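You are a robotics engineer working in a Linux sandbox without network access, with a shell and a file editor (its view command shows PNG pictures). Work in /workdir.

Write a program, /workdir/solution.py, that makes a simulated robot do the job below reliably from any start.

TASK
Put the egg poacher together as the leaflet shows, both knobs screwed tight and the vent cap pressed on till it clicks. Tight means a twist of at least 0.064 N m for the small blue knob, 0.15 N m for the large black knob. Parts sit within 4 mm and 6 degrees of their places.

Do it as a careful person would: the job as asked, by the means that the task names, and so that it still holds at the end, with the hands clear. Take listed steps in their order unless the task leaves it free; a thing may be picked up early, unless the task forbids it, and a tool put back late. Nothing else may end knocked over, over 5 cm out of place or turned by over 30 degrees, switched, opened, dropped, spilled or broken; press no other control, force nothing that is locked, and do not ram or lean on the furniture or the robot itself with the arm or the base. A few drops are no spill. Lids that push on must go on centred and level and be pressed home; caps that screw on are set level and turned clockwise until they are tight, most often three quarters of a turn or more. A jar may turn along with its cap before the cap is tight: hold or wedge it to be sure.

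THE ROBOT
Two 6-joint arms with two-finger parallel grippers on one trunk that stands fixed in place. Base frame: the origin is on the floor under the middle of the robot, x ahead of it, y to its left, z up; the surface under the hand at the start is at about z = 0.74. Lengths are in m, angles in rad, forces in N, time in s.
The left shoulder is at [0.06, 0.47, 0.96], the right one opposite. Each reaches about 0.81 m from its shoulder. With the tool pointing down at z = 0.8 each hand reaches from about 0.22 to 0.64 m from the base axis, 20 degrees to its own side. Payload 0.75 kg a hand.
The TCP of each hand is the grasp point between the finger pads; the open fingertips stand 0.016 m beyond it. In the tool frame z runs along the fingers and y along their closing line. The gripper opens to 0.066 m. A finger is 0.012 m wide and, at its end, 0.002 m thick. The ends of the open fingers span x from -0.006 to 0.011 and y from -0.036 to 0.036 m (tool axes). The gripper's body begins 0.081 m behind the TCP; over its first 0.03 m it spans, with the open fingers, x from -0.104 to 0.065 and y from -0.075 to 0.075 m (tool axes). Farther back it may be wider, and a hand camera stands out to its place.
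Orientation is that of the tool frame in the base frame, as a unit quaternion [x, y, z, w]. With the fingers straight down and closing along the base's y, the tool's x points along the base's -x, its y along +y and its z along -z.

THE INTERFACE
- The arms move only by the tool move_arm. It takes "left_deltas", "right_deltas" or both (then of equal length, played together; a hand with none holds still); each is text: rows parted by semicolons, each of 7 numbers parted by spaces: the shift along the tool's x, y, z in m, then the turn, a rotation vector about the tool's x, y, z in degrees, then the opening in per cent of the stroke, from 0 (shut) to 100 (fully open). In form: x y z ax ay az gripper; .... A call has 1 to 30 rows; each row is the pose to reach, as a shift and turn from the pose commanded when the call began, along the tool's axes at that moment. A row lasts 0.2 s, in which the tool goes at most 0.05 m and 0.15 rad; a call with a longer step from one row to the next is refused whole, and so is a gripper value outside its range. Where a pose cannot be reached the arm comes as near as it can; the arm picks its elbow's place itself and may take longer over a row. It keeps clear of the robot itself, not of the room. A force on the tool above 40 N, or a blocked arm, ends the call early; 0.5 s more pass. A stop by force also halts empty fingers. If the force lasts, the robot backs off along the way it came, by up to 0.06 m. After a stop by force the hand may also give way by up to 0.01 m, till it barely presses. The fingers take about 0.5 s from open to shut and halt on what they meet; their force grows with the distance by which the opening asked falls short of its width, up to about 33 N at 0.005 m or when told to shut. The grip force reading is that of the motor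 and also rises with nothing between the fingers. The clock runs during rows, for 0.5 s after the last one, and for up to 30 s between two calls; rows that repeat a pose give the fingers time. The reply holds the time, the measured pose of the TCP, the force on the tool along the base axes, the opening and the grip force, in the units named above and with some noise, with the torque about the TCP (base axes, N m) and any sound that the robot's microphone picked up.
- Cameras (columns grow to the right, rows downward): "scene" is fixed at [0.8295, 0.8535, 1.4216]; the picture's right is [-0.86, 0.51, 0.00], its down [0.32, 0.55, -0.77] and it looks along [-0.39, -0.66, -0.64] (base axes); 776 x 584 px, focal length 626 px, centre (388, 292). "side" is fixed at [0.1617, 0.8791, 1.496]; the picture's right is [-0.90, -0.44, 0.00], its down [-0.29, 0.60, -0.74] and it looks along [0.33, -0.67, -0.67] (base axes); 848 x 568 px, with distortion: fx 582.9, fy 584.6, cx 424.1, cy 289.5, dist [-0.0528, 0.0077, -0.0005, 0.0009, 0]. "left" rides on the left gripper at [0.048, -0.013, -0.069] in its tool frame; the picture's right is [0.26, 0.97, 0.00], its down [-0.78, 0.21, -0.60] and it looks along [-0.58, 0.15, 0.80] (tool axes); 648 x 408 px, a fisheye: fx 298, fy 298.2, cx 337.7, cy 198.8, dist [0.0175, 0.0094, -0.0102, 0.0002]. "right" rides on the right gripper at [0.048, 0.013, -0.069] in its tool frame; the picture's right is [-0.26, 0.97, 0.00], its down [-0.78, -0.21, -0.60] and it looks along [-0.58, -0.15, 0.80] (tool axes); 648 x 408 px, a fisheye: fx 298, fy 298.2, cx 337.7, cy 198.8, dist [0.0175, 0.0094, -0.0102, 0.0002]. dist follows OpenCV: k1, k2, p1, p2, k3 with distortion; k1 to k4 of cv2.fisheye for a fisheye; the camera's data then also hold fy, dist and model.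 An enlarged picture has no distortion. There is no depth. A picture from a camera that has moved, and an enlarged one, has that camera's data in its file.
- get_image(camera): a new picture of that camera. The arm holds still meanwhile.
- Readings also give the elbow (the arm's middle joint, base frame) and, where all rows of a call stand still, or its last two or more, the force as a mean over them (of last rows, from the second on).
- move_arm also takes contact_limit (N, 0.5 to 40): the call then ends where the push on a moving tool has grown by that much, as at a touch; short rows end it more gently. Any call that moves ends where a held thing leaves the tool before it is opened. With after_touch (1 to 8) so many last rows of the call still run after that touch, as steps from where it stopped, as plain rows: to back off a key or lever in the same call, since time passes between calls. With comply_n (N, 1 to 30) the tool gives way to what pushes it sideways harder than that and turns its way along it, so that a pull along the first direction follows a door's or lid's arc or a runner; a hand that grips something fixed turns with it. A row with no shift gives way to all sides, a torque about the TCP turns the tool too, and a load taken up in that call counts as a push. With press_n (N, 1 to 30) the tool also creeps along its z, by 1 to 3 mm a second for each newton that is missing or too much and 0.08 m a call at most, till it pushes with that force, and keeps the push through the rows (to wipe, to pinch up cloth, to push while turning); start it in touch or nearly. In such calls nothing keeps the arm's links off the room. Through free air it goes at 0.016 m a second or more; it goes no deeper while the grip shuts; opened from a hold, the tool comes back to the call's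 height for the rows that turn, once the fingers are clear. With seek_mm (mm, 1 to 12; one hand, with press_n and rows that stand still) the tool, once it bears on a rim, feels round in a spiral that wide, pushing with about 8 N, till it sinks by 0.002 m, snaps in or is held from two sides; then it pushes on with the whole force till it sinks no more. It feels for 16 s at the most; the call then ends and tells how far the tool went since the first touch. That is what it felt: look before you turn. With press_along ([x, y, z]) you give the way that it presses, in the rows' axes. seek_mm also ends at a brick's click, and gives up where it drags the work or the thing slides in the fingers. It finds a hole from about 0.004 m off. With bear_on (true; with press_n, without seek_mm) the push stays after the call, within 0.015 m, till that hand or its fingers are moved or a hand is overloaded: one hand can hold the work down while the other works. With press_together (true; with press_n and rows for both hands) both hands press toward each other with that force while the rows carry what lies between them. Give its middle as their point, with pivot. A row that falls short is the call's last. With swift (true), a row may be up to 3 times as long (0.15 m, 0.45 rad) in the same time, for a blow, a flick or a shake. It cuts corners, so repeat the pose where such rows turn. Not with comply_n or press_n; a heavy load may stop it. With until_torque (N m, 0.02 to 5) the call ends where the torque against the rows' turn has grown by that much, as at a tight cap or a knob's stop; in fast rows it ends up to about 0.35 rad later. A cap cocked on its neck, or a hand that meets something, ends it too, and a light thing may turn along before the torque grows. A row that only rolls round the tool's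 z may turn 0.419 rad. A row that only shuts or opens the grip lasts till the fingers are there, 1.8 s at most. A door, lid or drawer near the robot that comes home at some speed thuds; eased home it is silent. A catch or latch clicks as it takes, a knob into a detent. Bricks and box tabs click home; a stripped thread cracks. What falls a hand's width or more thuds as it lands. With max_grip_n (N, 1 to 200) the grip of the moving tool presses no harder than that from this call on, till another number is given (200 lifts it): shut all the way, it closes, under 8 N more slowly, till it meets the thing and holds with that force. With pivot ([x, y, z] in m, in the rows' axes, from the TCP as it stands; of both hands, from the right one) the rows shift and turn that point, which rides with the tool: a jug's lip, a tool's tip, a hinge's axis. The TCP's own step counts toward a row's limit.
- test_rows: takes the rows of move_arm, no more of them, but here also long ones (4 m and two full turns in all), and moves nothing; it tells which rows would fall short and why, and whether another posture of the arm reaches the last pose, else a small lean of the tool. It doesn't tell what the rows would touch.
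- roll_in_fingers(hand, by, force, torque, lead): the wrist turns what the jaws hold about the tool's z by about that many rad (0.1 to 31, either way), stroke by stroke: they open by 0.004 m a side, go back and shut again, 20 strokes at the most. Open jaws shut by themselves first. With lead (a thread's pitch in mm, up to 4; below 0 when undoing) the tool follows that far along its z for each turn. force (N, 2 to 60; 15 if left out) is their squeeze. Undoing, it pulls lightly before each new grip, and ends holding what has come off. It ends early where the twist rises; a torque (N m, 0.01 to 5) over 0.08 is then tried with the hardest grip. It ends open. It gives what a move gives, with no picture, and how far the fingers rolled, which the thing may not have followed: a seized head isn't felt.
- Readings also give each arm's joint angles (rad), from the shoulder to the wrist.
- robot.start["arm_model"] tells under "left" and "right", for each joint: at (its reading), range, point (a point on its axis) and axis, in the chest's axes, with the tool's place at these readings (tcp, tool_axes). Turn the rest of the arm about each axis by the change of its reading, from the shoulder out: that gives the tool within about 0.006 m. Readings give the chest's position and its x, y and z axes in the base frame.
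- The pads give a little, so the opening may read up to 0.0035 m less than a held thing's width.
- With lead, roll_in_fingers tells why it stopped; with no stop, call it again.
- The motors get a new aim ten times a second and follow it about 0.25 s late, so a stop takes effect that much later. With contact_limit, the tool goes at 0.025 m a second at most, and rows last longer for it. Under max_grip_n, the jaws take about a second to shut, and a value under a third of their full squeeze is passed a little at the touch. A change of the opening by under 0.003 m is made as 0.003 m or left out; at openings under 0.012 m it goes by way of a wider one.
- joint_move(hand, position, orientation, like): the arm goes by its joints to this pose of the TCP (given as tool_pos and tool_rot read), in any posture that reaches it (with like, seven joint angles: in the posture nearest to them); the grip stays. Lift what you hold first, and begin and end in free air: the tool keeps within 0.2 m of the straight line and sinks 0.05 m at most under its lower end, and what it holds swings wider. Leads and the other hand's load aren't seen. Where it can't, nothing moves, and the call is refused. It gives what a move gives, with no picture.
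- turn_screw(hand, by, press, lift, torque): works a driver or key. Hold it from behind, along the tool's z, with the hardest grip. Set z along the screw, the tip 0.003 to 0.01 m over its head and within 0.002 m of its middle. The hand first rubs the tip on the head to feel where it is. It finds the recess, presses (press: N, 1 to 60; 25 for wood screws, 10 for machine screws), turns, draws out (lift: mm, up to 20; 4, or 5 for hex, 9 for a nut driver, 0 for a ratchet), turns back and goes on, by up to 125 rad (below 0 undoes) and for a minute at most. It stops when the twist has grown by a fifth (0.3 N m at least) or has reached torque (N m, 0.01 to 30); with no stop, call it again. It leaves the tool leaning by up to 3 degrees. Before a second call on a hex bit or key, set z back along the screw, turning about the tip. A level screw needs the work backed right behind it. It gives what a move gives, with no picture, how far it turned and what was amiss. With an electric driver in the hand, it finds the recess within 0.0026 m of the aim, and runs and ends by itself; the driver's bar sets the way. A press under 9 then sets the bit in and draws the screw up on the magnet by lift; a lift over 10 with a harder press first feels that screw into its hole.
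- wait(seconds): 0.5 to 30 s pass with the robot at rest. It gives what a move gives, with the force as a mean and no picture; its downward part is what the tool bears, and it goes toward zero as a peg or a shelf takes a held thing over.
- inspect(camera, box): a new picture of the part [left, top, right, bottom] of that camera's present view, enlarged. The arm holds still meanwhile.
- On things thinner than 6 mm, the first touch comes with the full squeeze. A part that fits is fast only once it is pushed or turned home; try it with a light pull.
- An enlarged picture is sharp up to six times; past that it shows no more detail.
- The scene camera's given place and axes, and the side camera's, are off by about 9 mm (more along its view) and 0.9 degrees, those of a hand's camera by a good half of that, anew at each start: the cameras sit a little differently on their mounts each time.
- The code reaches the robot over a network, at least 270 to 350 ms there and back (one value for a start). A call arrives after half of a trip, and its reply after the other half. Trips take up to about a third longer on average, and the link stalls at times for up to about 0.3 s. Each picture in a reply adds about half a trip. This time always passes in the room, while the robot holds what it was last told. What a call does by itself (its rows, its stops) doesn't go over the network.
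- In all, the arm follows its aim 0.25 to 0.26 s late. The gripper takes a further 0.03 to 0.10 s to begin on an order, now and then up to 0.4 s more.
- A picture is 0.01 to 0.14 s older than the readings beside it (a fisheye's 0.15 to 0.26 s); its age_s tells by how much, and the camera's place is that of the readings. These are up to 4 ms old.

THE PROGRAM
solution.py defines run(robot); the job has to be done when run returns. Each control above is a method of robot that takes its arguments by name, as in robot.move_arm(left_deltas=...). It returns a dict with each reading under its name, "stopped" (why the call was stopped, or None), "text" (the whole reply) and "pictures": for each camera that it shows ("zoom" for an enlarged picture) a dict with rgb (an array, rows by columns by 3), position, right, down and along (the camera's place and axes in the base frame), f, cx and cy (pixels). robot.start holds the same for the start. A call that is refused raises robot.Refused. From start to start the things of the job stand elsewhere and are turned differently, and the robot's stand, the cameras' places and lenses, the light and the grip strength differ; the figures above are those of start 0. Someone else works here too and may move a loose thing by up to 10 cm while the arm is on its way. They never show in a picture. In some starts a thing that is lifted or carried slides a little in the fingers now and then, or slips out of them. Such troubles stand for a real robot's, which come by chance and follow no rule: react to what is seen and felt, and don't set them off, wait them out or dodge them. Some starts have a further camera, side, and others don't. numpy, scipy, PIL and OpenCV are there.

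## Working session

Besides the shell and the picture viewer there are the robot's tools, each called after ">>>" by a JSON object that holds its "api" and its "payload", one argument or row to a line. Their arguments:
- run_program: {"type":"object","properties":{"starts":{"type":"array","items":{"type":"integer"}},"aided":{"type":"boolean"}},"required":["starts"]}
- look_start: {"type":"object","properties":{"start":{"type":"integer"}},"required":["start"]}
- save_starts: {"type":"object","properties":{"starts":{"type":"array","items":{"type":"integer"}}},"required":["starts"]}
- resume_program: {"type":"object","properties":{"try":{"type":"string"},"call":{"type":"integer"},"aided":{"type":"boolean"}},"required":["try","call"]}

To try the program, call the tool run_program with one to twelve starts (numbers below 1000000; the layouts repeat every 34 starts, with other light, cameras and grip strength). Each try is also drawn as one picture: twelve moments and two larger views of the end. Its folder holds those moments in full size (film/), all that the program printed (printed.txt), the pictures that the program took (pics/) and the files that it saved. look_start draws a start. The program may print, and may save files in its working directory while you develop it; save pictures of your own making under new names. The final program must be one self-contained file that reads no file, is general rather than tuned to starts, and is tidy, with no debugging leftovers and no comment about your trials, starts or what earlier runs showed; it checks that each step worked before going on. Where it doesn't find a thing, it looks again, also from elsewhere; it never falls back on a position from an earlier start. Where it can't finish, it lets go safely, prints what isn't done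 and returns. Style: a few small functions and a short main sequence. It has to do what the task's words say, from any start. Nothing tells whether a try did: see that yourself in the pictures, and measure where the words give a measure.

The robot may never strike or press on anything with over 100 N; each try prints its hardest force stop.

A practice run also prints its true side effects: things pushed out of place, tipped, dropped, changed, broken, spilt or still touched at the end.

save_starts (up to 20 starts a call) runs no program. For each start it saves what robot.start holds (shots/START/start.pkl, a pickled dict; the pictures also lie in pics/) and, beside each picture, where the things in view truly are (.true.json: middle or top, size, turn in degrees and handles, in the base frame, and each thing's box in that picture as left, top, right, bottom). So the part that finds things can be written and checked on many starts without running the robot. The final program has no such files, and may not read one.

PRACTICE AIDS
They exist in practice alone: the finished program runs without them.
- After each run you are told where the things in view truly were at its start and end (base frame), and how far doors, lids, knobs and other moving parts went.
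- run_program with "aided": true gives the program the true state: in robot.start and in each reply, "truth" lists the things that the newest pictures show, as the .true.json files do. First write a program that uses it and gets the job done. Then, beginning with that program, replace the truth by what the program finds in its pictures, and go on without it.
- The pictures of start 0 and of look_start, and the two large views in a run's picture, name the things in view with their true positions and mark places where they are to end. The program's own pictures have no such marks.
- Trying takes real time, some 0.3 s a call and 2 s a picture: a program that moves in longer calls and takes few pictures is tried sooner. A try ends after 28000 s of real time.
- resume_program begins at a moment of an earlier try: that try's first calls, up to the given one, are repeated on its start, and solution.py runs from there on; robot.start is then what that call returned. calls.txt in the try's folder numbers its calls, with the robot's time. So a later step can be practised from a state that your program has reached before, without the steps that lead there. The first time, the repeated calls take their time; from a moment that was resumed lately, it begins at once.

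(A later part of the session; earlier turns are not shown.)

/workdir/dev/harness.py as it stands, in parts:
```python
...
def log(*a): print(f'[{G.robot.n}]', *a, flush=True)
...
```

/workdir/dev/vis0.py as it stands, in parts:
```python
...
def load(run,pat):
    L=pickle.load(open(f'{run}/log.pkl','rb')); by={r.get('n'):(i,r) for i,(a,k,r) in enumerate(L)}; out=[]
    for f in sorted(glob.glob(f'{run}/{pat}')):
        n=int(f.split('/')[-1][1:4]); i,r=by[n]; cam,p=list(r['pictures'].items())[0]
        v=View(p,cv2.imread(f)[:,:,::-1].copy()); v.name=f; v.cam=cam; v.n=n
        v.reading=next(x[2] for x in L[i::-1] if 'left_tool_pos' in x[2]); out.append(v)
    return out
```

View /workdir/runs/017_start1/film.png

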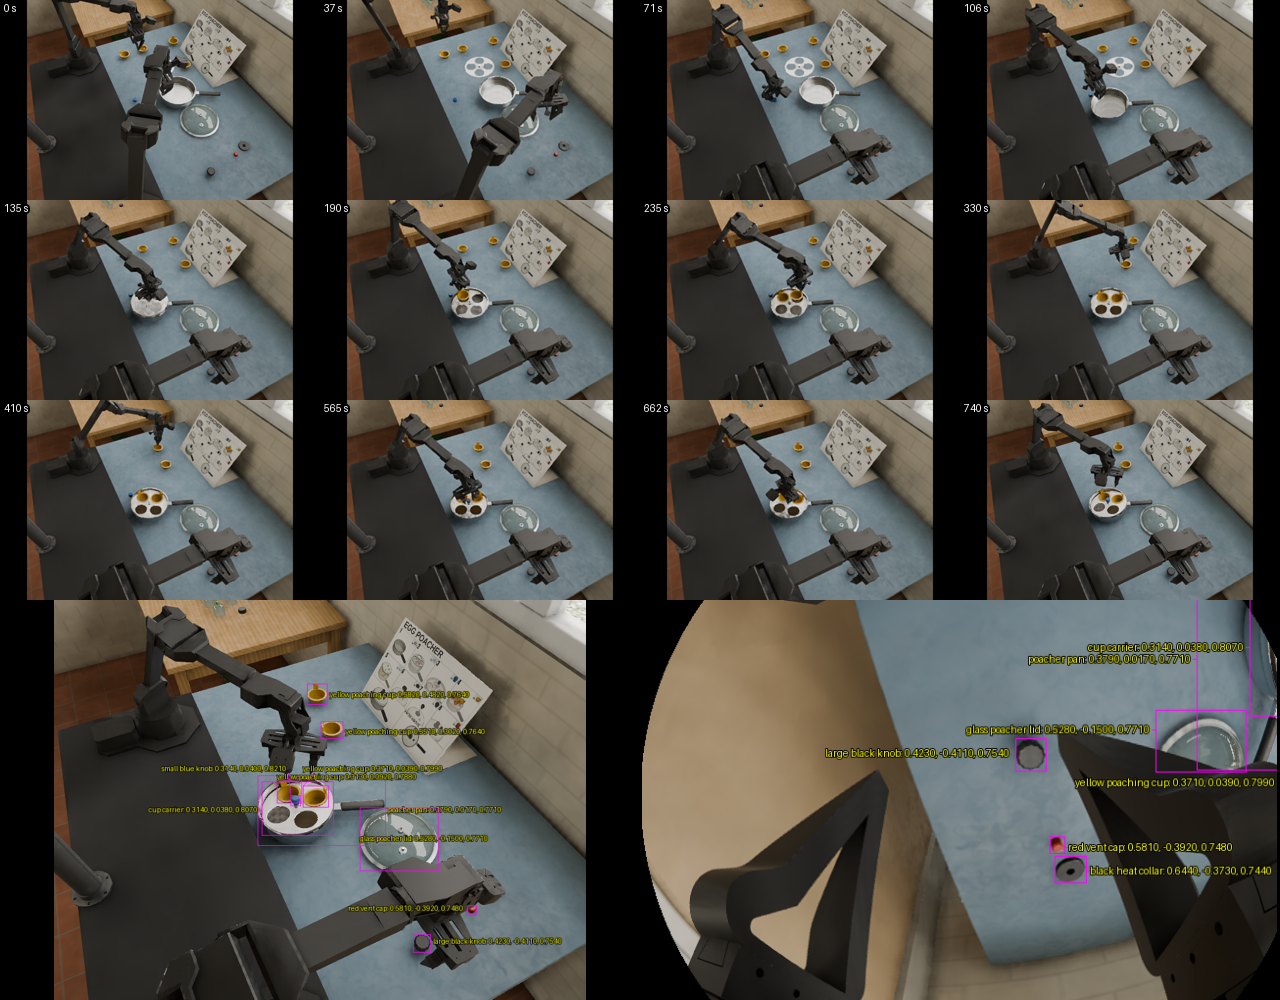

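```bash
cd /workdir; cut -c1-200 runs/017_start1/printed.txt | sed -n '/^\[364\]/,$p' | head -70; for s in 5 16 30; do echo == $s; cut -c1-200 runs/017_start$s/printed.txt | grep -A60 "OFFERED blue" | grep -v "sight\|load" | head -48; done
```

```text
[364]  regrip open 22.4 q6 -157.6 lag 8.1 Tz 0.08 Fz 4 knob -117 base -131 pan -20 z 15.8 TRUE off seat [0.  0.  1.2] tilt 0
[364] checkpoint run_down_blue
[365]   pressed q6 -157.6 lag 8.1 Tz 0.14 Fz 23 knob -116 base -131 pan -20 z 15.8
[366]   on q6 -147.6 lag 33.1 Tz 0.33 Fz 20 knob -126 base -131 pan -20 z 15.8
[367]   undo q6 -147.9 lag -11.9 Tz -0.11 Fz 22 knob -126 base -131 pan -20 z 15.8
[368]   undo q6 -151.1 lag -5.9 Tz -0.06 Fz 18 knob -123 base -131 pan -20 z 15.8
[369]   undo q6 -153.7 lag -9.9 Tz -0.09 Fz 20 knob -120 base -131 pan -20 z 15.8
[370]   undo q6 -156.6 lag -9.9 Tz -0.11 Fz 21 knob -117 base -131 pan -20 z 15.8
[371]   undo q6 -159.7 lag -5.9 Tz -0.12 Fz 21 knob -114 base -131 pan -20 z 15.8
[372]   undo q6 -162.6 lag -4.9 Tz -0.11 Fz 20 knob -111 base -131 pan -20 z 15.8
[373]   undo q6 -165.3 lag -7.9 Tz -0.05 Fz 24 knob -109 base -131 pan -20 z 15.8
[374]   undo q6 -168.3 lag -5.9 Tz -0.07 Fz 23 knob -105 base -131 pan -20 z 15.8
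[375]   tighten q6 -167.2 lag 15.1 Tz 0.12 Fz 20 knob -107 base -131 pan -20 z 15.8
[376]   tighten q6 -165.0 lag 17.1 Tz 0.13 Fz 20 knob -109 base -131 pan -20 z 15.8
[377]   tighten q6 -162.7 lag 17.1 Tz 0.09 Fz 20 knob -111 base -131 pan -20 z 15.8
[378]   tighten q6 -160.5 lag 18.1 Tz 0.13 Fz 20 knob -113 base -131 pan -20 z 15.8
[379]   tighten q6 -158.0 lag 15.1 Tz 0.10 Fz 18 knob -116 base -131 pan -20 z 15.8
[380]   tighten q6 -155.9 lag 18.1 Tz 0.13 Fz 21 knob -118 base -131 pan -20 z 15.8
[381]   tighten q6 -153.5 lag 16.1 Tz 0.19 Fz 19 knob -120 base -131 pan -20 z 15.8
[382]   tighten q6 -151.2 lag 16.1 Tz 0.18 Fz 18 knob -122 base -131 pan -20 z 15.8
[383]   tighten q6 -149.1 lag 19.1 Tz 0.20 Fz 21 knob -124 base -131 pan -20 z 15.8
[384]   tighten q6 -147.3 lag 28.1 Tz 0.38 Fz 21 knob -126 base -131 pan -20 z 15.8
[385]   tighten q6 -145.3 lag 33.1 Tz 0.40 Fz 20 knob -126 base -131 pan -20 z 15.8
[386]   tighten q6 -143.4 lag 40.1 Tz 0.48 Fz 17 knob -126 base -131 pan -20 z 15.8
[387]   tighten q6 -140.9 lag 36.1 Tz 0.37 Fz 19 knob -126 base -131 pan -20 z 15.8
[388]   tighten q6 -138.6 lag 36.1 Tz 0.36 Fz 18 knob -126 base -131 pan -20 z 15.8
[389]   tighten q6 -136.0 lag 31.1 Tz 0.30 Fz 17 knob -126 base -131 pan -20 z 15.8
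[390]   tighten q6 -133.1 lag 20.1 Tz 0.20 Fz 16 knob -126 base -131 pan -21 z 15.8
[391]   tighten q6 -131.4 lag 30.1 Tz 0.22 Fz 16 knob -126 base -131 pan -21 z 15.8
[392]   tighten q6 -129.3 lag 34.1 Tz 0.33 Fz 19 knob -126 base -131 pan -21 z 15.8
[393]   tighten q6 -126.7 lag 28.1 Tz 0.28 Fz 16 knob -126 base -131 pan -21 z 15.8
[394]   tighten q6 -124.9 lag 37.1 Tz 0.43 Fz 16 knob -126 base -131 pan -21 z 15.8
[395]   tighten q6 -122.5 lag 35.1 Tz 0.44 Fz 20 knob -126 base -131 pan -21 z 15.8
[396]   tighten q6 -120.8 lag 45.1 Tz 0.52 Fz 18 knob -126 base -131 pan -21 z 15.8
[397]   tighten q6 -117.3 lag 24.1 Tz 0.32 Fz 14 knob -126 base -131 pan -21 z 15.8
[398]   tighten q6 -115.6 lag 35.1 Tz 0.33 Fz 14 knob -126 base -131 pan -21 z 15.8
[399]   tighten q6 -113.0 lag 29.1 Tz 0.33 Fz 17 knob -126 base -131 pan -21 z 15.8
[400]   tighten q6 -110.0 lag 17.1 Tz 0.14 Fz 18 knob -127 base -131 pan -21 z 15.8
[401]   tighten q6 -107.8 lag 18.1 Tz 0.12 Fz 13 knob -127 base -132 pan -21 z 15.8
[402]   tighten q6 -105.6 lag 20.1 Tz 0.17 Fz 12 knob -127 base -132 pan -21 z 15.8
[403]   tighten q6 -103.6 lag 25.1 Tz 0.24 Fz 10 knob -128 base -132 pan -21 z 15.8
[404]   tighten q6 -101.3 lag 25.1 Tz 0.24 Fz 13 knob -128 base -132 pan -21 z 15.8
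[408]  sight l blue knob slack 3 False m 0.22 s 1.00 err [  0.4  -5.2 -10.3] TILT 10 
Trying again, as the blue knob is not where it was.
[408] TROUBLE at persist>install>check_seated>must_see
[411]  sight l blue knob slack 130 True m 0.26 s 1.00 err [-1.4 -5.5 -9.6] TILT 10 
[413]  sight l blue knob slack 6 False m 0.23 s 1.00 err [-1.4 -5.5 -9.6] TILT 10 
Trying again, as the blue knob is not where it was.
[413] TROUBLE at persist>install>fetch>pick>must_see
[416]  sight l blue knob slack 130 False m 0.22 s 1.00 err [-1.4 -5.5 -9.6] TILT 10 
[418]  sight l blue knob slack 130 False m 0.19 s 1.00 err [-1.4 -5.5 -9.6] TILT 10 
[420]  sight l blue knob slack 130 True m 0.40 s 1.00 err [-4.7 -6.8 -9.8] TILT 10 
[420] GAVE UP the blue knob could not be handled
== 5
[286] OFFERED blue knob believed [-0.7 -0.5 11. ] TRUE off seat [-1.  -1.  10.2] tilt 2
[287]   ! the left tool went since the first touch: [0.005, -0.0019, -0.0018]
[287]  seek 4 6 believed [ 5.  -2.8  6.2] TRUE off seat [0.  0.  7.2] tilt 0 F [-0.2  0.7  8.7] the left tool went since the first touch: [0.005, -0.0019, -0.0018]
[295]  regrip open 22.4 q6 -162.1 lag 17.4 Tz 0.01 Fz -1 knob -73 base -120 pan -33 z 19.8 TRUE off seat [0.  0.  5.2] tilt 0
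[302]  regrip open 22.4 q6 -162.3 lag 16.7 Tz -0.04 Fz 3 knob -34 base -124 pan -35 z 19.8 TRUE off seat [0.  0.  5.2] tilt 0
[309]  regrip open 22.1 q6 -162.4 lag 20.0 Tz -0.03 Fz -1 knob 6 base -125 pan -35 z 17.8 TRUE off seat [0.  0.  3.2] tilt 0
[315]  regrip open 22.4 q6 -161.7 lag 15.0 Tz 0.04 Fz -0 knob 44 base -127 pan -35 z 16.8 TRUE off seat [0.  0.  2.2] tilt 0
[321]  regrip open 22.4 q6 -162.3 lag 14.0 Tz 0.03 Fz 2 knob 83 base -126 pan -35 z 16.8 TRUE off seat [0.  0.  2.2] tilt 0
[327]  regrip open 22.4 q6 -162.4 lag 17.0 Tz 0.03 Fz 1 knob 123 base -127 pan -35 z 15.8 TRUE off seat [0.  0.  1.2] tilt 0
[329]   ! stopped in row 15 (left hand): the torque grew by the amount asked; the commanded pose is now the measured one
[333]  regrip open 22.4 q6 -162.1 lag 2.1 Tz 0.00 Fz -0 knob -98 base -121 pan -34 z 14.8 TRUE off seat [0.  0.  0.2] tilt 0
[333] checkpoint run_down_blue
[334]   pressed q6 -162.1 lag 2.1 Tz -0.04 Fz 9 knob -98 base -121 pan -34 z 15.8
[335]   on q6 -151.6 lag 19.1 Tz 0.18 Fz 11 knob -109 base -121 pan -34 z 15.8
[336]   undo q6 -152.8 lag -9.9 Tz -0.14 Fz 10 knob -108 base -121 pan -34 z 15.8
[337]   undo q6 -155.5 lag -12.9 Tz -0.12 Fz 12 knob -105 base -121 pan -34 z 15.8
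[338]   undo q6 -158.5 lag -10.9 Tz -0.13 Fz 14 knob -102 base -121 pan -34 z 15.8
[339]   undo q6 -161.5 lag -7.9 Tz -0.12 Fz 7 knob -99 base -121 pan -34 z 15.8
[340]   undo q6 -164.2 lag -10.9 Tz -0.11 Fz 11 knob -96 base -121 pan -34 z 15.8
[341]   undo q6 -167.0 lag -11.9 Tz -0.14 Fz 12 knob -93 base -121 pan -34 z 15.8
[342]   undo q6 -170.3 lag -4.9 Tz -0.08 Fz 7 knob -90 base -121 pan -34 z 15.8
[343]   undo q6 -173.1 lag -5.9 Tz -0.10 Fz 11 knob -88 base -120 pan -34 z 15.8
[344]   tighten q6 -171.8 lag 11.1 Tz 0.10 Fz 13 knob -89 base -120 pan -34 z 15.8
[345]   tighten q6 -169.6 lag 13.1 Tz 0.09 Fz 15 knob -91 base -120 pan -34 z 15.8
[346]   tighten q6 -167.3 lag 13.1 Tz 0.12 Fz 5 knob -93 base -120 pan -34 z 15.8
[347]   tighten q6 -165.1 lag 15.1 Tz 0.07 Fz 10 knob -95 base -120 pan -34 z 15.8
[348]   tighten q6 -162.7 lag 13.1 Tz 0.13 Fz 10 knob -98 base -120 pan -34 z 15.8
[349]   tighten q6 -160.8 lag 19.1 Tz 0.13 Fz 5 knob -100 base -120 pan -34 z 15.8
[350]   tighten q6 -158.4 lag 18.1 Tz 0.17 Fz 7 knob -102 base -120 pan -34 z 15.8
[351]   tighten q6 -156.2 lag 19.1 Tz 0.19 Fz 10 knob -104 base -120 pan -34 z 15.8
[352]   tighten q6 -153.8 lag 17.1 Tz 0.18 Fz 10 knob -107 base -120 pan -34 z 15.8
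[353]   tighten q6 -151.7 lag 21.1 Tz 0.15 Fz 10 knob -109 base -120 pan -34 z 15.8
[354]   tighten q6 -150.1 lag 33.1 Tz 0.33 Fz 14 knob -110 base -120 pan -34 z 15.8
[355]   tighten q6 -147.3 lag 24.1 Tz 0.30 Fz 13 knob -110 base -120 pan -34 z 15.8
[356]   tighten q6 -145.3 lag 29.1 Tz 0.34 Fz 13 knob -110 base -120 pan -34 z 15.8
[357]   tighten q6 -143.4 lag 36.1 Tz 0.33 Fz 13 knob -110 base -121 pan -34 z 15.8
[358]   tighten q6 -141.0 lag 34.1 Tz 0.38 Fz 7 knob -111 base -122 pan -35 z 15.8
[359]   tighten q6 -138.4 lag 29.1 Tz 0.33 Fz 9 knob -113 base -123 pan -35 z 15.8
[360]   tighten q6 -136.8 lag 41.1 Tz 0.47 Fz 10 knob -114 base -124 pan -35 z 15.8
[361]   tighten q6 -134.6 lag 42.1 Tz 0.47 Fz 11 knob -115 base -126 pan -35 z 15.8
[365] INSTALLED blue knob TRUE off seat [0.  0.  1.2] tilt 0 t 678
[365] checkpoint blue5
== 16
[264] OFFERED blue knob believed [ 0.5  0.3 11. ] TRUE off seat [0.  3.  9.2] tilt 3
[265]   ! the left tool went since the first touch: [-0.0113, -0.001, -0.0027]
[265]  seek 4 6 believed [-6.5 -7.8  7.7] TRUE off seat [0.  0.  7.2] tilt 0 F [ 1.1 -0.8  8.6] the left tool went since the first touch: [-0.0113, -0.001, -0.0027]
[271]  regrip open 21.2 q6 -159.7 lag -6.7 Tz 0.03 Fz -1 knob 132 base -84 pan -38 z 19.8 TRUE off seat [0.  0.  5.2] tilt 0
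[278]  regrip open 22.4 q6 -159.6 lag -12.6 Tz -0.04 Fz 3 knob 172 base -84 pan -38 z 19.8 TRUE off seat [0.  0.  5.2] tilt 0
[284]  regrip open 22.2 q6 -159.9 lag -7.5 Tz 0.04 Fz 2 knob -147 base -85 pan -38 z 17.8 TRUE off seat [0.  0.  3.2] tilt 0
[290]  regrip open 22.3 q6 -159.7 lag -10.3 Tz -0.07 Fz -1 knob -107 base -85 pan -38 z 16.8 TRUE off seat [0.  0.  2.2] tilt 0
[298]  regrip open 22.4 q6 -159.6 lag -2.3 Tz 0.01 Fz 3 knob -69 base -85 pan -39 z 16.8 TRUE off seat [0.  0.  2.2] tilt 0
[307]  regrip open 22.4 q6 -159.1 lag -8.1 Tz -0.01 Fz -1 knob -28 base -85 pan -39 z 15.8 TRUE off seat [0.  0.  1.2] tilt 0
[315]  regrip open 22.6 q6 -159.7 lag -2.5 Tz 0.13 Fz 3 knob 12 base -174 pan -39 z 15.8 TRUE off seat [0.  0.  1.2] tilt 0
[317]   ! stopped in row 2 (left hand): the torque grew by the amount asked; the commanded pose is now the measured one
[321]  regrip open 22.4 q6 -160.2 lag 25.4 Tz 0.05 Fz -0 knob 13 base 180 pan -40 z 14.8 TRUE off seat [0.  0.  0.2] tilt 0
[321] checkpoint run_down_blue
[322]   pressed q6 -160.2 lag 25.4 Tz 0.00 Fz 12 knob 13 base 180 pan -40 z 15.8
[323]   tighten q6 -158.5 lag 35.4 Tz 0.05 Fz 14 knob 12 base 180 pan -40 z 15.8
[324]   tighten q6 -156.3 lag 37.4 Tz 0.13 Fz 12 knob 10 base 180 pan -40 z 15.8
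[325]   tighten q6 -154.0 lag 37.4 Tz 0.16 Fz 10 knob 7 base 180 pan -40 z 15.8
[326]   tighten q6 -151.7 lag 37.4 Tz 0.15 Fz 12 knob 5 base 180 pan -40 z 15.8
[327]   tighten q6 -149.7 lag 42.4 Tz 0.16 Fz 12 knob 3 base 180 pan -40 z 15.8
[328]   tighten q6 -147.3 lag 40.4 Tz 0.15 Fz 9 knob 1 base 180 pan -40 z 15.8
[329]   tighten q6 -145.1 lag 41.4 Tz 0.26 Fz 12 knob -1 base 180 pan -40 z 15.8
[330]   tighten q6 -143.9 lag 61.4 Tz 0.43 Fz 13 knob -2 base 180 pan -40 z 15.8
[331]   tighten q6 -141.3 lag 55.4 Tz 0.43 Fz 12 knob -2 base 179 pan -40 z 15.8
[332]   tighten q6 -139.0 lag 55.4 Tz 0.43 Fz 12 knob -2 base 179 pan -40 z 15.8
[333]   tighten q6 -136.5 lag 51.4 Tz 0.42 Fz 11 knob -3 base 179 pan -40 z 15.8
[334]   tighten q6 -134.3 lag 53.4 Tz 0.48 Fz 10 knob -4 base 178 pan -40 z 15.8
[335]   tighten q6 -132.2 lag 56.4 Tz 0.45 Fz 12 knob -5 base 177 pan -40 z 15.8
[336]   tighten q6 -130.1 lag 60.4 Tz 0.46 Fz 11 knob -6 base 176 pan -40 z 15.8
[337]   tighten q6 -127.6 lag 56.4 Tz 0.46 Fz 10 knob -7 base 174 pan -40 z 15.8
Trying again, as the blue knob doesn't sit in its place.
[341] TROUBLE at persist>install>check_seated
[358] PICKED left blue knob lean 1
Trying again, as the carrier is not where it was.
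[363]   ! stopped in row 4 (left hand): the force on the tool passed its limit at 47 N (the readings are from after the stop); the commanded pose is now the measured one
[363] GAVE UP the left arm was stopped: stopped in row 4 (left hand): the force on the tool passed its limit at 47 N (the readings are from after the stop); the commanded pose is now the measured one
== 30
[308] OFFERED blue knob believed [ 0.1  0.5 10.6] TRUE off seat [0.  0.  9.2] tilt 2
[309]   ! the right tool went since the first touch: [-0.0011, 0.0036, -0.002]
[309]  seek 4 6 believed [0.7 6.9 8.2] TRUE off seat [0.  0.  7.2] tilt 0 F [0.4 0.8 8.1] the right tool went since the first touch: [-0.0011, 0.0036, -0.002]
[317]  regrip open 21.8 q6 -166.7 lag 2.0 Tz 0.04 Fz 0 knob 19 base -32 pan -32 z 19.8 TRUE off seat [0.  0.  5.2] tilt 0
[325]  regrip open 21.8 q6 -166.6 lag -2.8 Tz 0.03 Fz -1 knob 51 base -32 pan -32 z 18.8 TRUE off seat [ 0.  -1.   4.2] tilt 1
[333]  regrip open 22.2 q6 -166.4 lag -2.6 Tz 0.02 Fz 2 knob 85 base -35 pan -32 z 18.8 TRUE off seat [0.  0.  4.2] tilt 0
[341]  regrip open 22.6 q6 -166.7 lag -2.3 Tz 0.01 Fz -0 knob 117 base -35 pan -32 z 17.8 TRUE off seat [0.  0.  3.2] tilt 0
[348]  regrip open 22.2 q6 -166.8 lag -3.0 Tz -0.03 Fz 1 knob 150 base -59 pan -32 z 16.8 TRUE off seat [0.  0.  2.2] tilt 0
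[356]  regrip open 22.6 q6 -166.7 lag -0.8 Tz 0.06 Fz -1 knob -177 base -59 pan -32 z 15.8 TRUE off seat [0.  0.  1.2] tilt 0
[358]   ! stopped in row 14 (right hand): the torque grew by the amount asked; the commanded pose is now the measured one
[363]  regrip open 22.6 q6 -166.6 lag 15.2 Tz 0.05 Fz -1 knob -25 base -51 pan -32 z 14.8 TRUE off seat [0.  0.  0.2] tilt 0
[363] checkpoint run_down_blue
[364]   pressed q6 -166.6 lag 15.2 Tz 0.03 Fz 9 knob -25 base -51 pan -32 z 15.8
[365]   tighten q6 -164.8 lag 23.2 Tz 0.13 Fz 11 knob -27 base -51 pan -32 z 15.8
[366]   tighten q6 -162.7 lag 27.2 Tz 0.14 Fz 12 knob -29 base -52 pan -32 z 15.8
[367]   tighten q6 -161.6 lag 47.2 Tz 0.44 Fz 12 knob -30 base -52 pan -32 z 15.8
[368]   tighten q6 -158.8 lag 39.2 Tz 0.31 Fz 9 knob -30 base -52 pan -32 z 15.8
[369]   tighten q6 -156.4 lag 37.2 Tz 0.36 Fz 6 knob -30 base -52 pan -32 z 15.8
[370]   tighten q6 -154.2 lag 38.2 Tz 0.33 Fz 6 knob -30 base -52 pan -32 z 15.8
[371]   tighten q6 -151.9 lag 38.2 Tz 0.32 Fz 10 knob -30 base -52 pan -32 z 15.8
[372]   tighten q6 -149.5 lag 36.2 Tz 0.31 Fz 13 knob -30 base -52 pan -32 z 15.8
[373]   tighten q6 -147.4 lag 40.2 Tz 0.34 Fz 11 knob -30 base -52 pan -32 z 15.8
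[374]   tighten q6 -145.2 lag 41.2 Tz 0.41 Fz 10 knob -30 base -52 pan -32 z 15.8
[375]   tighten q6 -143.2 lag 46.2 Tz 0.48 Fz 12 knob -30 base -52 pan -32 z 15.8
[376]   tighten q6 -140.8 lag 44.2 Tz 0.46 Fz 7 knob -32 base -54 pan -32 z 15.8
[377]   tighten q6 -138.6 lag 46.2 Tz 0.49 Fz 12 knob -32 base -55 pan -32 z 15.8
[378]   tighten q6 -136.7 lag 53.2 Tz 0.44 Fz 10 knob -34 base -56 pan -32 z 15.8
[379]   tighten q6 -134.0 lag 46.2 Tz 0.42 Fz 10 knob -36 base -58 pan -32 z 15.8
Trying again, as the blue knob is not where it was.
[383] TROUBLE at persist>install>check_seated>must_see
```

```bash
cd /workdir; cat dev/rec.py; cat > /tmp/a.py <<'E'
import pickle,sys,numpy as np
np.set_printoptions(precision=1,suppress=True,linewidth=200)
run,a,b,h=sys.argv[1],int(sys.argv[2]),int(sys.argv[3]),sys.argv[4]
names=sys.argv[5:]
L=pickle.load(open(f'/workdir/runs/{run}/log.pkl','rb'))
for name,k,r in L:
    if name!='note' and a<=r.get('n',-1)<=b:
        t=r.get('truth') or []
        s=' | '.join(f"{x['name'].split()[-1]} {np.array(x['centre'])*1000} y{x['yaw']} t{x['tilt']}" for x in t if any(n in x['name'] for n in names))
        if h+'_tool_pos' in r: print(r['n'],name,np.array(r[h+'_tool_pos'])*1000,'F',np.array(r[h+'_force']),'op %.1f'%(1000*r[h+'_opening']),s, r.get('stopped') or '')
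        else: print(r['n'],name,s)
E
python3 /tmp/a.py 017_start1 402 409 left carrier blue; python3 /tmp/a.py 017_start30 378 384 right carrier blue
```

```text
"""Recording wrapper for practice runs."""
import pickle, time, numpy as np
class Rec:
    def __init__(s, robot):
        s._r=robot; s.start=robot.start; s.Refused=robot.Refused; s.log=[('start',{},s._strip(robot.start))]; s.n=0
    def _strip(s,r):
        r=dict(r)
        if r.get('pictures'): r['pictures']={k:{a:b for a,b in v.items() if a!='rgb'} for k,v in r['pictures'].items()}
        return r
    def __getattr__(s,name):
        f=getattr(s._r,name)
        def g(**kw):
            t=time.time(); r=f(**kw); s.n+=1
            rr=s._strip(r); rr['real']=time.time()-t; rr['n']=s.n
            s.log.append((name,kw,rr)); return r
        return g
    def note(s,**kw): s.log.append(('note',kw,{}))
    def save(s): pickle.dump(s.log,open('log.pkl','wb'))
402 move_arm [314.8  40.3 814.1] F [ 2.1 -3.2 12. ] op 21.0 carrier [313.  42. 797.] y-132.0 t0 | knob [313.  42. 812.] y-127.0 t0 
403 move_arm [314.9  40.7 813.5] F [ 1.6  0.3 10.5] op 20.4 carrier [313.  42. 797.] y-132.0 t0 | knob [313.  42. 812.] y-128.0 t0 
404 move_arm [315.3  40.9 813.4] F [ 3.3 -4.  13. ] op 20.4 carrier [313.  42. 797.] y-132.0 t0 | knob [313.  42. 812.] y-128.0 t0 
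405 move_arm [313.3  44.  806.1] F [ 1.7 -0.1  7.3] op 31.6 carrier [313.  42. 797.] y-132.0 t0 | knob [313.  42. 812.] y-128.0 t0 
406 move_arm [313.5  42.2 851. ] F [ 0.7  0.7 -4. ] op 31.4 carrier [314.  38. 807.] y-134.0 t10 | knob [314.  40. 821.] y-129.0 t10 
407 move_arm [312.7  42.7 900. ] F [ 0.  -0.2 -3.6] op 65.9 carrier [314.  38. 807.] y-134.0 t10 | knob [314.  40. 821.] y-129.0 t10 
408 get_image carrier [314.  38. 807.] y-134.0 t10 | knob [314.  40. 821.] y-129.0 t10
409 move_arm [312.   43.5 940.7] F [-0.2  0.4 -3.6] op 65.9 carrier [314.  38. 807.] y-134.0 t10 | knob [314.  40. 821.] y-129.0 t10 
378 move_arm [307.   18.8 820.1] F [-0.9 -1.  10. ] op 22.2 carrier [302.  32. 797.] y-56.0 t0 | knob [302.  32. 812.] y-34.0 t0 
379 move_arm [307.3  18.8 820. ] F [-1.3 -3.1  9.8] op 22.2 carrier [302.  32. 797.] y-58.0 t0 | knob [302.  32. 812.] y-36.0 t0 
380 move_arm [306.6  15.2 812. ] F [-3.7 -5.9  0.5] op 33.5 carrier [302.  32. 797.] y-58.0 t0 | knob [302.  32. 812.] y-36.0 t0 
381 move_arm [308.   16.5 857.9] F [-1.3 -1.3 -4.7] op 33.5 carrier [300.  37. 808.] y-58.0 t13 | knob [301.  34. 822.] y-35.0 t13 
382 move_arm [309.3  17.5 900.3] F [-0.1 -0.8 -4.6] op 65.9 carrier [300.  37. 808.] y-58.0 t13 | knob [301.  34. 822.] y-35.0 t13 
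383 get_image carrier [300.  37. 808.] y-58.0 t13 | knob [301.  34. 822.] y-35.0 t13
384 move_arm [309.4  18.7 943.5] F [ -6.4 -12.4  -3.1] op 65.9 carrier [300.  37. 808.] y-58.0 t13 | knob [301.  34. 822.] y-35.0 t13 
```

```bash
cd /workdir; for s in 0 2 10; do echo == $s; cut -c1-190 runs/017_start$s/printed.txt | sed -n '/checkpoint dragged/,$p' | head -60; done
```

```text
== 0
[38] checkpoint dragged
[41]  sight r pan slack 50 True m 0.93 s 0.57 err [ 2.5 -2.6  0.7] yaw -9 votes 0.00
[43]  sight r pan slack 50 True m 0.91 s 0.54 err [ 2.1 -3.5  0.8] yaw -9 votes 0.00
[45]  sight r lid slack 130 True m 0.43 s 0.74 err [ 1.4 -3.  -1.1] yaw -102 
[47]  sight r lid slack 5 False m 0.30 s 0.66 err [ 1.4 -3.  -1.1] yaw -102 
Trying again, as the lid is not where it was.
[47] TROUBLE at persist>install>fetch>pick>must_see
[50]  sight r lid slack 130 True m 0.56 s 0.76 err [ 2.  -2.8 -1.2] yaw -0 
[52]  sight r pan slack 50 True m 0.93 s 0.56 err [ 2.6 -2.4  0.7] yaw -9 votes 0.08
[54]  sight r pan slack 50 True m 0.94 s 0.56 err [ 2.1 -3.   0.9] yaw -9 votes 0.08
[56]  sight r lid slack 130 True m 0.43 s 0.74 err [ 1.8 -3.2 -1.2] yaw -157 
[58]  sight r lid slack 5 False m 0.29 s 0.66 err [ 1.8 -3.2 -1.2] yaw -157 
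Trying again, as the lid is not where it was.
[58] TROUBLE at persist>install>fetch>pick>must_see
[61]  sight r lid slack 130 True m 0.58 s 0.76 err [ 2.3 -3.  -1.1] yaw -0 
[61] GAVE UP the lid could not be handled
== 2
[59] checkpoint dragged
[61]  sight r pan slack 50 True m 0.80 s 0.62 err [-4.4 -0.7 -0.1] yaw -8 votes 0.37
[63]  sight r pan slack 50 True m 0.78 s 0.62 err [-5.1 -0.8 -0.1] yaw 123 votes 0.71
[65]  sight r lid slack 130 True m 0.48 s 0.78 err [-4.6 -0.2 -0.6] yaw -152 
[67]  sight r lid slack 5 False m 0.24 s 0.70 err [-4.6 -0.2 -0.6] yaw -152 
Trying again, as the lid is not where it was.
[67] TROUBLE at persist>install>fetch>pick>must_see
[70]  sight r lid slack 130 True m 0.60 s 0.80 err [-4.2 -0.2 -0.5] yaw -0 
[72]  sight r pan slack 50 True m 0.83 s 0.62 err [-4.6  0.1  0.5] yaw 123 votes 1.15
[74]  sight r pan slack 50 True m 0.69 s 0.62 err [-4.8 -0.5 -0.1] yaw 122 votes 1.66
[76]  sight r lid slack 130 True m 0.60 s 0.80 err [-4.  -0.7 -1.1] yaw 0 
[78]  sight r lid slack 5 True m 0.31 s 0.64 err [-4.8 -0.  -1.3] yaw -0 
[80]  sight r lid slack 2 True m 0.38 s 0.62 err [-4.6  0.4 -1.3] yaw -0 
[85]  load r lid open 13.5 m 0.44 s 0.55 change [-1.4 -0.9 -0.  -0.5 -0.5  0.9] err [-4.8 -0.7 -1.7] yaw -1
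[85] PICKED right lid lean 2
[87]  load r lid open 13.5 m 0.41 s 0.54 change [ 0.2  0.3 -0.3  0.2  0.  -0.3] err [-3.  -0.7 -1.8] yaw -1 TILT 2
[92]  load r lid open 13.5 m 0.33 s 0.55 change [-0.1 -0.3  0.  -0.2  0.1  0.5] err [-4.3 -1.6 -2.1] yaw -1
[96] OFFERED lid believed [ 1.8 -1.  14.9] TRUE off seat [ 1.8 -2.  16.5] tilt 1 yaw 124
[98]   ! the right tool went since the first touch: [0.003, -0.0066, -0.0027]
[98]  seek 5 8 believed [6.2 0.6 3.2] TRUE off seat [ 1.4 -0.9  4.5] tilt 0 yaw 126 F [-1.3 -1.8  7.2] the right tool went since the first touch: [0.003, -0.0066, -0.0027]
[98]  lowered believed [6.2 0.6 3.2] TRUE off seat [ 1.4 -0.9  4.5] tilt 0 yaw 126 F [-1.3 -1.8  7.2]
[102]  sight r lid slack 3 True m 0.49 s 0.80 err [-4.4 -1.   0.6] yaw -1 
Trying again, as the lid doesn't sit in its place.
[102] TROUBLE at persist>install>check_seated
[106]  sight l lid slack 130 True m 0.54 s 0.84 err [ 2.8 -0.4 -1.5] yaw -0 
[106] GAVE UP the lid could not be handled
== 10
[38] checkpoint dragged
[41]  sight r pan slack 50 True m 0.80 s 0.57 err [ 6.4 -2.2 -1.3] yaw -1 votes 1.11
[43]  sight r pan slack 50 True m 0.89 s 0.56 err [ 5.9 -2.  -0.8] yaw -1 votes 1.11
[45]  sight r lid slack 130 True m 0.37 s 0.72 err [ 6.1 -0.7  1.2] yaw -0 
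[47]  sight r lid slack 5 True m 0.45 s 0.68 err [ 6.5 -1.3  0.2] yaw 0 
[49]  sight r lid slack 2 True m 0.36 s 0.51 err [ 6.8 -1.   0.3] yaw 0 
[56]  load r lid open 13.5 m 0.22 s 0.35 change [0. 0. 0. 0. 0. 0.] err [ 4.  -0.8  0.2] yaw 0
[56] PICKED right lid lean 14
[57]   ! stopped in row 6 (right hand): the held thing left the tool; the commanded pose is now the measured one
Trying again, as the right arm was stopped: stopped in row 6 (right hand): the held thing left the tool; the commanded pose is now the measured one.
[57] TROUBLE at persist>install>offer>carry>travel>move>follow
[60]  sight r lid slack 130 True m 0.52 s 0.85 err [ 5.7 -0.   0.4] yaw -0 
[62]  sight r pan slack 50 True m 0.78 s 0.57 err [ 6.6 -2.5 -0.9] yaw -1 votes 2.08
[64]  sight r pan slack 50 True m 0.91 s 0.56 err [ 6.2 -2.7 -0.6] yaw -1 votes 2.08
[66]  sight r lid slack 130 True m 0.42 s 0.72 err [ 5.8 -0.4  1.6] yaw -0 
[68]  sight r lid slack 5 True m 0.38 s 0.68 err [ 5.9 -1.   0.6] yaw 0 
[70]  sight r lid slack 2 False m 0.30 s 0.49 err [ 5.9 -1.   0.6] yaw 0 
[75]  load r lid open 13.5 m 0.35 s 0.35 change [-2.8 -0.2  0.2 -0.3 -2.7  0. ] err [ 8.5 -0.7  1. ] yaw 0
[75] PICKED right lid lean 10
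[76]   ! stopped in row 5 (right hand): the arm was blocked; the commanded pose is now the measured one
Trying again, as the right arm was stopped: stopped in row 5 (right hand): the arm was blocked; the commanded pose is now the measured one.
[76] TROUBLE at persist>install>offer>carry>travel>move>follow
[77]   ! stopped in row 4 (right hand): the force on the tool passed its limit at 40 N (the readings are from after the stop); the commanded pose is now the measured one
[77] GAVE UP the right arm was stopped: stopped in row 4 (right hand): the force on the tool passed its limit at 40 N (the readings are from after the stop); the commanded pose is now the me
```

```bash
cd /workdir; for s in 13 21 32; do echo == $s; cut -c1-170 runs/017_start$s/printed.txt | sed -n '/checkpoint dragged/,$p' | head -50; done; python3 /tmp/a.py 017_start10 50 78 right lid pan | cut -c1-200
```

```text
== 13
[38] checkpoint dragged
[41]  sight r pan slack 50 True m 0.85 s 0.56 err [-2.4  1.6 -1.3] yaw -5 votes 0.21
[43]  sight r pan slack 50 True m 0.64 s 0.56 err [-2.7  1.7 -1. ] yaw -5 votes 0.21
[45]  sight r lid slack 130 True m 0.42 s 0.76 err [-3.5  1.2 -0.1] yaw -146 
[47]  sight r lid slack 5 True m 0.31 s 0.59 err [-3.2  1.7 -0.9] yaw -139 
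[49]  sight r lid slack 2 True m 0.33 s 0.44 err [-3.9  1.4 -0.1] yaw -139 
[54]  load r lid open 13.5 m 0.32 s 0.36 change [-1.8  0.4 -0.5 -1.2 -1.5  0.2] err [-3.   1.7  1.3] yaw -139
[54] PICKED right lid lean 2
[56]  load r lid open 13.5 m 0.41 s 0.34 change [ 0.8 -2.2  1.   0.1 -2.1  0.3] err [-5.7  3.1 -2.6] yaw -139
[60]  load r lid open 13.5 m 0.33 s 0.35 change [-2.1 -0.7  0.4  3.5  1.6  0. ] err [-6.9  2.4 -2.8] yaw -139 TILT 4
[63] OFFERED lid believed [ 0.1 -0.7 13.7] TRUE off seat [ 2.1  0.8 15.5] tilt 3 yaw 134
[66]   ! the right tool went since the first touch: [0.0063, -0.0083, -0.0001]
[66]  seek 5 8 believed [ 7.9 -5.9  5.7] TRUE off seat [4.1 1.8 7.5] tilt 3 yaw 134 F [-0.3  0.3  7.5] the right tool went since the first touch: [0.0063, -0.0083, -0.000
Trying again, as the lid doesn't go in.
[66] TROUBLE at persist>install>lower
[68]  load r lid open 13.5 m 0.25 s 0.36 change [0. 0. 0. 0. 0. 0.] err [-2.3  1.5 -0.8] yaw -138 TILT 3
[76]  sight r lid slack 130 True m 0.55 s 0.78 err [-3.3  1.6 -0.2] yaw 0 
[78]  sight r pan slack 50 True m 0.81 s 0.59 err [-3.   0.6 -0.9] yaw -5 votes 0.21
[80]  sight r pan slack 50 True m 0.66 s 0.57 err [-3.4  0.4 -1.1] yaw -5 votes 0.21
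[82]  sight r lid slack 130 True m 0.38 s 0.76 err [-3.   1.2 -0.4] yaw -140 
[84]  sight r lid slack 5 True m 0.30 s 0.58 err [-3.7  1.  -1.1] yaw -137 
[86]  sight r lid slack 2 True m 0.35 s 0.44 err [-3.7  1.1 -0.2] yaw -137 
[92]  load r lid open 13.5 m 0.28 s 0.36 change [0. 0. 0. 0. 0. 0.] err [-5.2  1.8  0.1] yaw -137
[92] PICKED right lid lean 2
[94]  load r lid open 13.5 m 0.45 s 0.32 change [-1.7  1.9 -2.2  4.  -1.   0. ] err [-0.6  1.9  0.5] yaw -137
[99]  load r lid open 13.5 m 0.41 s 0.33 change [-0.3  0.1 -0.2  0.2 -0.3 -0. ] err [0.5 1.9 0.3] yaw -137 TILT 4
[103] OFFERED lid believed [ 0.8 -1.8 12.7] TRUE off seat [-2.3 -1.2 11.5] tilt 4 yaw 130
[106]   ! the right tool went since the first touch: [-0.0008, 0.0008, 0.0002] stopped in row 3 (right hand): the force on the tool passed its limit at 40 N (the readings
[106]  seek 5 8 believed [2.2 1.7 7.1] TRUE off seat [-0.3  0.8  4.5] tilt 0 yaw 130 F [ 1.3 -3.9  8.7] the right tool went since the first touch: [-0.0008, 0.0008, 0.000
Trying again, as the lid doesn't go in.
[106] TROUBLE at persist>install>lower
[108]  load r lid open 13.5 m 0.24 s 0.30 change [0. 0. 0. 0. 0. 0.] err [-5.1  8.2  3.8] yaw -135 TILT 4
[116]  sight r lid slack 130 True m 0.57 s 0.78 err [-3.4  2.4 -0. ] yaw 0 
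[116] GAVE UP the lid could not be handled
== 21
[77] checkpoint dragged
[79]  sight r pan slack 50 True m 0.79 s 0.62 err [5.5 0.9 0. ] yaw 125 votes 0.25
[81]  sight r pan slack 50 True m 0.80 s 0.62 err [5.9 1.  0.3] yaw 124 votes 0.71
[83]  sight r lid slack 130 True m 0.43 s 0.77 err [ 4.4 -1.  -1.6] yaw -137 
[85]  sight r lid slack 5 False m 0.23 s 0.69 err [ 4.4 -1.  -1.6] yaw -137 
Trying again, as the lid is not where it was.
[85] TROUBLE at persist>install>fetch>pick>must_see
[88]  sight r lid slack 130 True m 0.59 s 0.78 err [ 5.1 -0.8 -1.4] yaw -0 
[90]  sight r pan slack 50 True m 0.80 s 0.62 err [5.9 1.5 0.2] yaw 124 votes 0.97
[92]  sight r pan slack 50 True m 0.73 s 0.61 err [6.1 1.2 0.4] yaw 124 votes 1.39
[94]  sight r lid slack 130 True m 0.38 s 0.76 err [ 4.8 -0.9 -1.4] yaw -139 
[96]  sight r lid slack 5 False m 0.23 s 0.65 err [ 4.8 -0.9 -1.4] yaw -139 
Trying again, as the lid is not where it was.
[96] TROUBLE at persist>install>fetch>pick>must_see
[99]  sight r lid slack 130 True m 0.55 s 0.78 err [ 5.3 -0.6 -1.3] yaw -0 
[99] GAVE UP the lid could not be handled
== 32
[38] checkpoint dragged
[41]  sight r pan slack 50 True m 0.83 s 0.67 err [ 3.6 -2.   0.1] yaw -10 votes 0.22
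[43]  sight r pan slack 50 True m 0.78 s 0.62 err [ 1.9 -2.8 -0.4] yaw -10 votes 0.22
[45]  sight r lid slack 130 False m 0.49 s 0.76 err [ 2.4 -2.5  0.4] yaw -1 
Trying again, as the lid is not where it was.
[45] TROUBLE at persist>install>fetch>pick>must_see
[48]  sight r lid slack 130 False m 0.64 s 0.80 err [ 2.4 -2.5  0.4] yaw -1 
[50]  sight r lid slack 130 False m 0.41 s 0.80 err [ 2.4 -2.5  0.4] yaw -1 
[52]  sight r lid slack 130 False m 0.59 s 0.80 err [ 2.4 -2.5  0.4] yaw -1 
[82] GAVE UP the lid is nowhere in sight
50 move_arm [ 657.3 -255.7  809.6] F [-16.   -5.2   0.3] op 34.0 pan [310. -37. 771.] y-91.0 t0 | lid [ 658. -251.  771.] y-23.0 t0 
51 move_arm [ 660.1 -254.5  801.9] F [-14.2  -5.6   0.9] op 34.0 pan [310. -37. 771.] y-91.0 t0 | lid [ 658. -251.  771.] y-23.0 t0 
52 move_arm [ 660.3 -254.4  801.7] F [-3.  -2.7  4.1] op 33.8 pan [310. -37. 771.] y-91.0 t0 | lid [ 658. -251.  771.] y-23.0 t0 
53 move_arm [ 659.  -254.2  801.6] F [ 7.1  2.4 -1.7] op 34.0 pan [310. -37. 771.] y-91.0 t0 | lid [ 658. -251.  771.] y-23.0 t0 
54 move_arm [ 658.3 -253.8  801.9] F [11.3  3.   0.6] op 13.5 pan [310. -37. 771.] y-91.0 t0 | lid [ 658. -251.  771.] y-23.0 t0 
55 move_arm [ 651.8 -255.6  803.3] F [ 0.1  0.  -4.4] op 13.5 pan [310. -37. 771.] y-91.0 t0 | lid [ 651. -253.  773.] y-23.0 t0 
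56 get_image pan [310. -37. 771.] y-91.0 t0 | lid [ 651. -253.  773.] y-23.0 t0
57 move_arm [ 653.6 -252.9  913.2] F [-3.1 -0.9  1.2] op 0.0 pan [310. -37. 771.] y-91.0 t0 | lid [ 651. -253.  771.] y-23.0 t0 stopped in row 6 (right hand): the held thing left the tool; the command
58 move_arm [ 648.9 -255.3  941.1] F [-1.   0.9 -4. ] op 0.0 pan [310. -37. 771.] y-91.0 t0 | lid [ 651. -253.  771.] y-23.0 t0 
59 move_arm [ 600.9 -277.   914.9] F [12.8  4.2  1.3] op 65.8 pan [310. -37. 771.] y-91.0 t0 | lid [ 651. -253.  771.] y-23.0 t0 
60 get_image pan [310. -37. 771.] y-91.0 t0 | lid [ 651. -253.  771.] y-23.0 t0
61 move_arm [294.5  18.5 907.7] F [ -4.9 -12.   -2. ] op 65.8 pan [310. -37. 771.] y-91.0 t0 | lid [ 651. -253.  771.] y-23.0 t0 
62 get_image pan [310. -37. 771.] y-91.0 t0 | lid [ 651. -253.  771.] y-23.0 t0
63 move_arm [324.    8.  907.7] F [-3.  -4.6 -0.3] op 65.8 pan [310. -37. 771.] y-91.0 t0 | lid [ 651. -253.  771.] y-23.0 t0 
64 get_image pan [310. -37. 771.] y-91.0 t0 | lid [ 651. -253.  771.] y-23.0 t0
65 move_arm [ 644.8 -258.2  913.9] F [-4.5 -1.3  1.6] op 65.8 pan [310. -37. 771.] y-91.0 t0 | lid [ 651. -253.  771.] y-23.0 t0 
66 get_image pan [310. -37. 771.] y-91.0 t0 | lid [ 651. -253.  771.] y-23.0 t0
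67 move_arm [ 642.6 -259.4  843.2] F [-1.7 -1.5  1.6] op 65.8 pan [310. -37. 771.] y-91.0 t0 | lid [ 651. -253.  771.] y-23.0 t0 
68 get_image pan [310. -37. 771.] y-91.0 t0 | lid [ 651. -253.  771.] y-23.0 t0
69 move_arm [ 648.5 -256.6  819.7] F [-15.   -4.8   0.7] op 33.8 pan [310. -37. 771.] y-91.0 t0 | lid [ 651. -253.  771.] y-23.0 t0 
70 get_image pan [310. -37. 771.] y-91.0 t0 | lid [ 651. -253.  771.] y-23.0 t0
71 move_arm [ 650.9 -256.1  809.3] F [-13.8  -5.1   1.5] op 33.8 pan [310. -37. 771.] y-91.0 t0 | lid [ 651. -253.  771.] y-23.0 t0 
72 move_arm [ 652.4 -255.1  801.9] F [-14.2  -5.6   2. ] op 33.8 pan [310. -37. 771.] y-91.0 t0 | lid [ 651. -253.  771.] y-23.0 t0 
73 move_arm [ 653.5 -255.1  802. ] F [-10.5  -3.3   1.7] op 13.5 pan [310. -37. 771.] y-91.0 t0 | lid [ 651. -253.  771.] y-23.0 t0 
74 move_arm [ 649.2 -257.   805.5] F [ 1.1  1.6 -7.2] op 13.5 pan [310. -37. 771.] y-91.0 t0 | lid [ 646. -255.  775.] y-23.0 t1 
75 get_image pan [310. -37. 771.] y-91.0 t0 | lid [ 646. -255.  775.] y-23.0 t1
76 move_arm [ 631.1 -263.6  828.4] F [-6.1 -1.8 -3.3] op 13.5 pan [310. -37. 771.] y-91.0 t0 | lid [ 625. -263.  797.] y-24.0 t6 stopped in row 5 (right hand): the arm was blocked; the commanded pose 
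77 move_arm [ 607.2 -256.   814.5] F [-14.9  -4.7  -3.8] op 13.5 pan [310. -37. 771.] y-91.0 t0 | lid [ 605. -254.  784.] y-24.0 t2 stopped in row 4 (right hand): the force on the tool passed its limi
```

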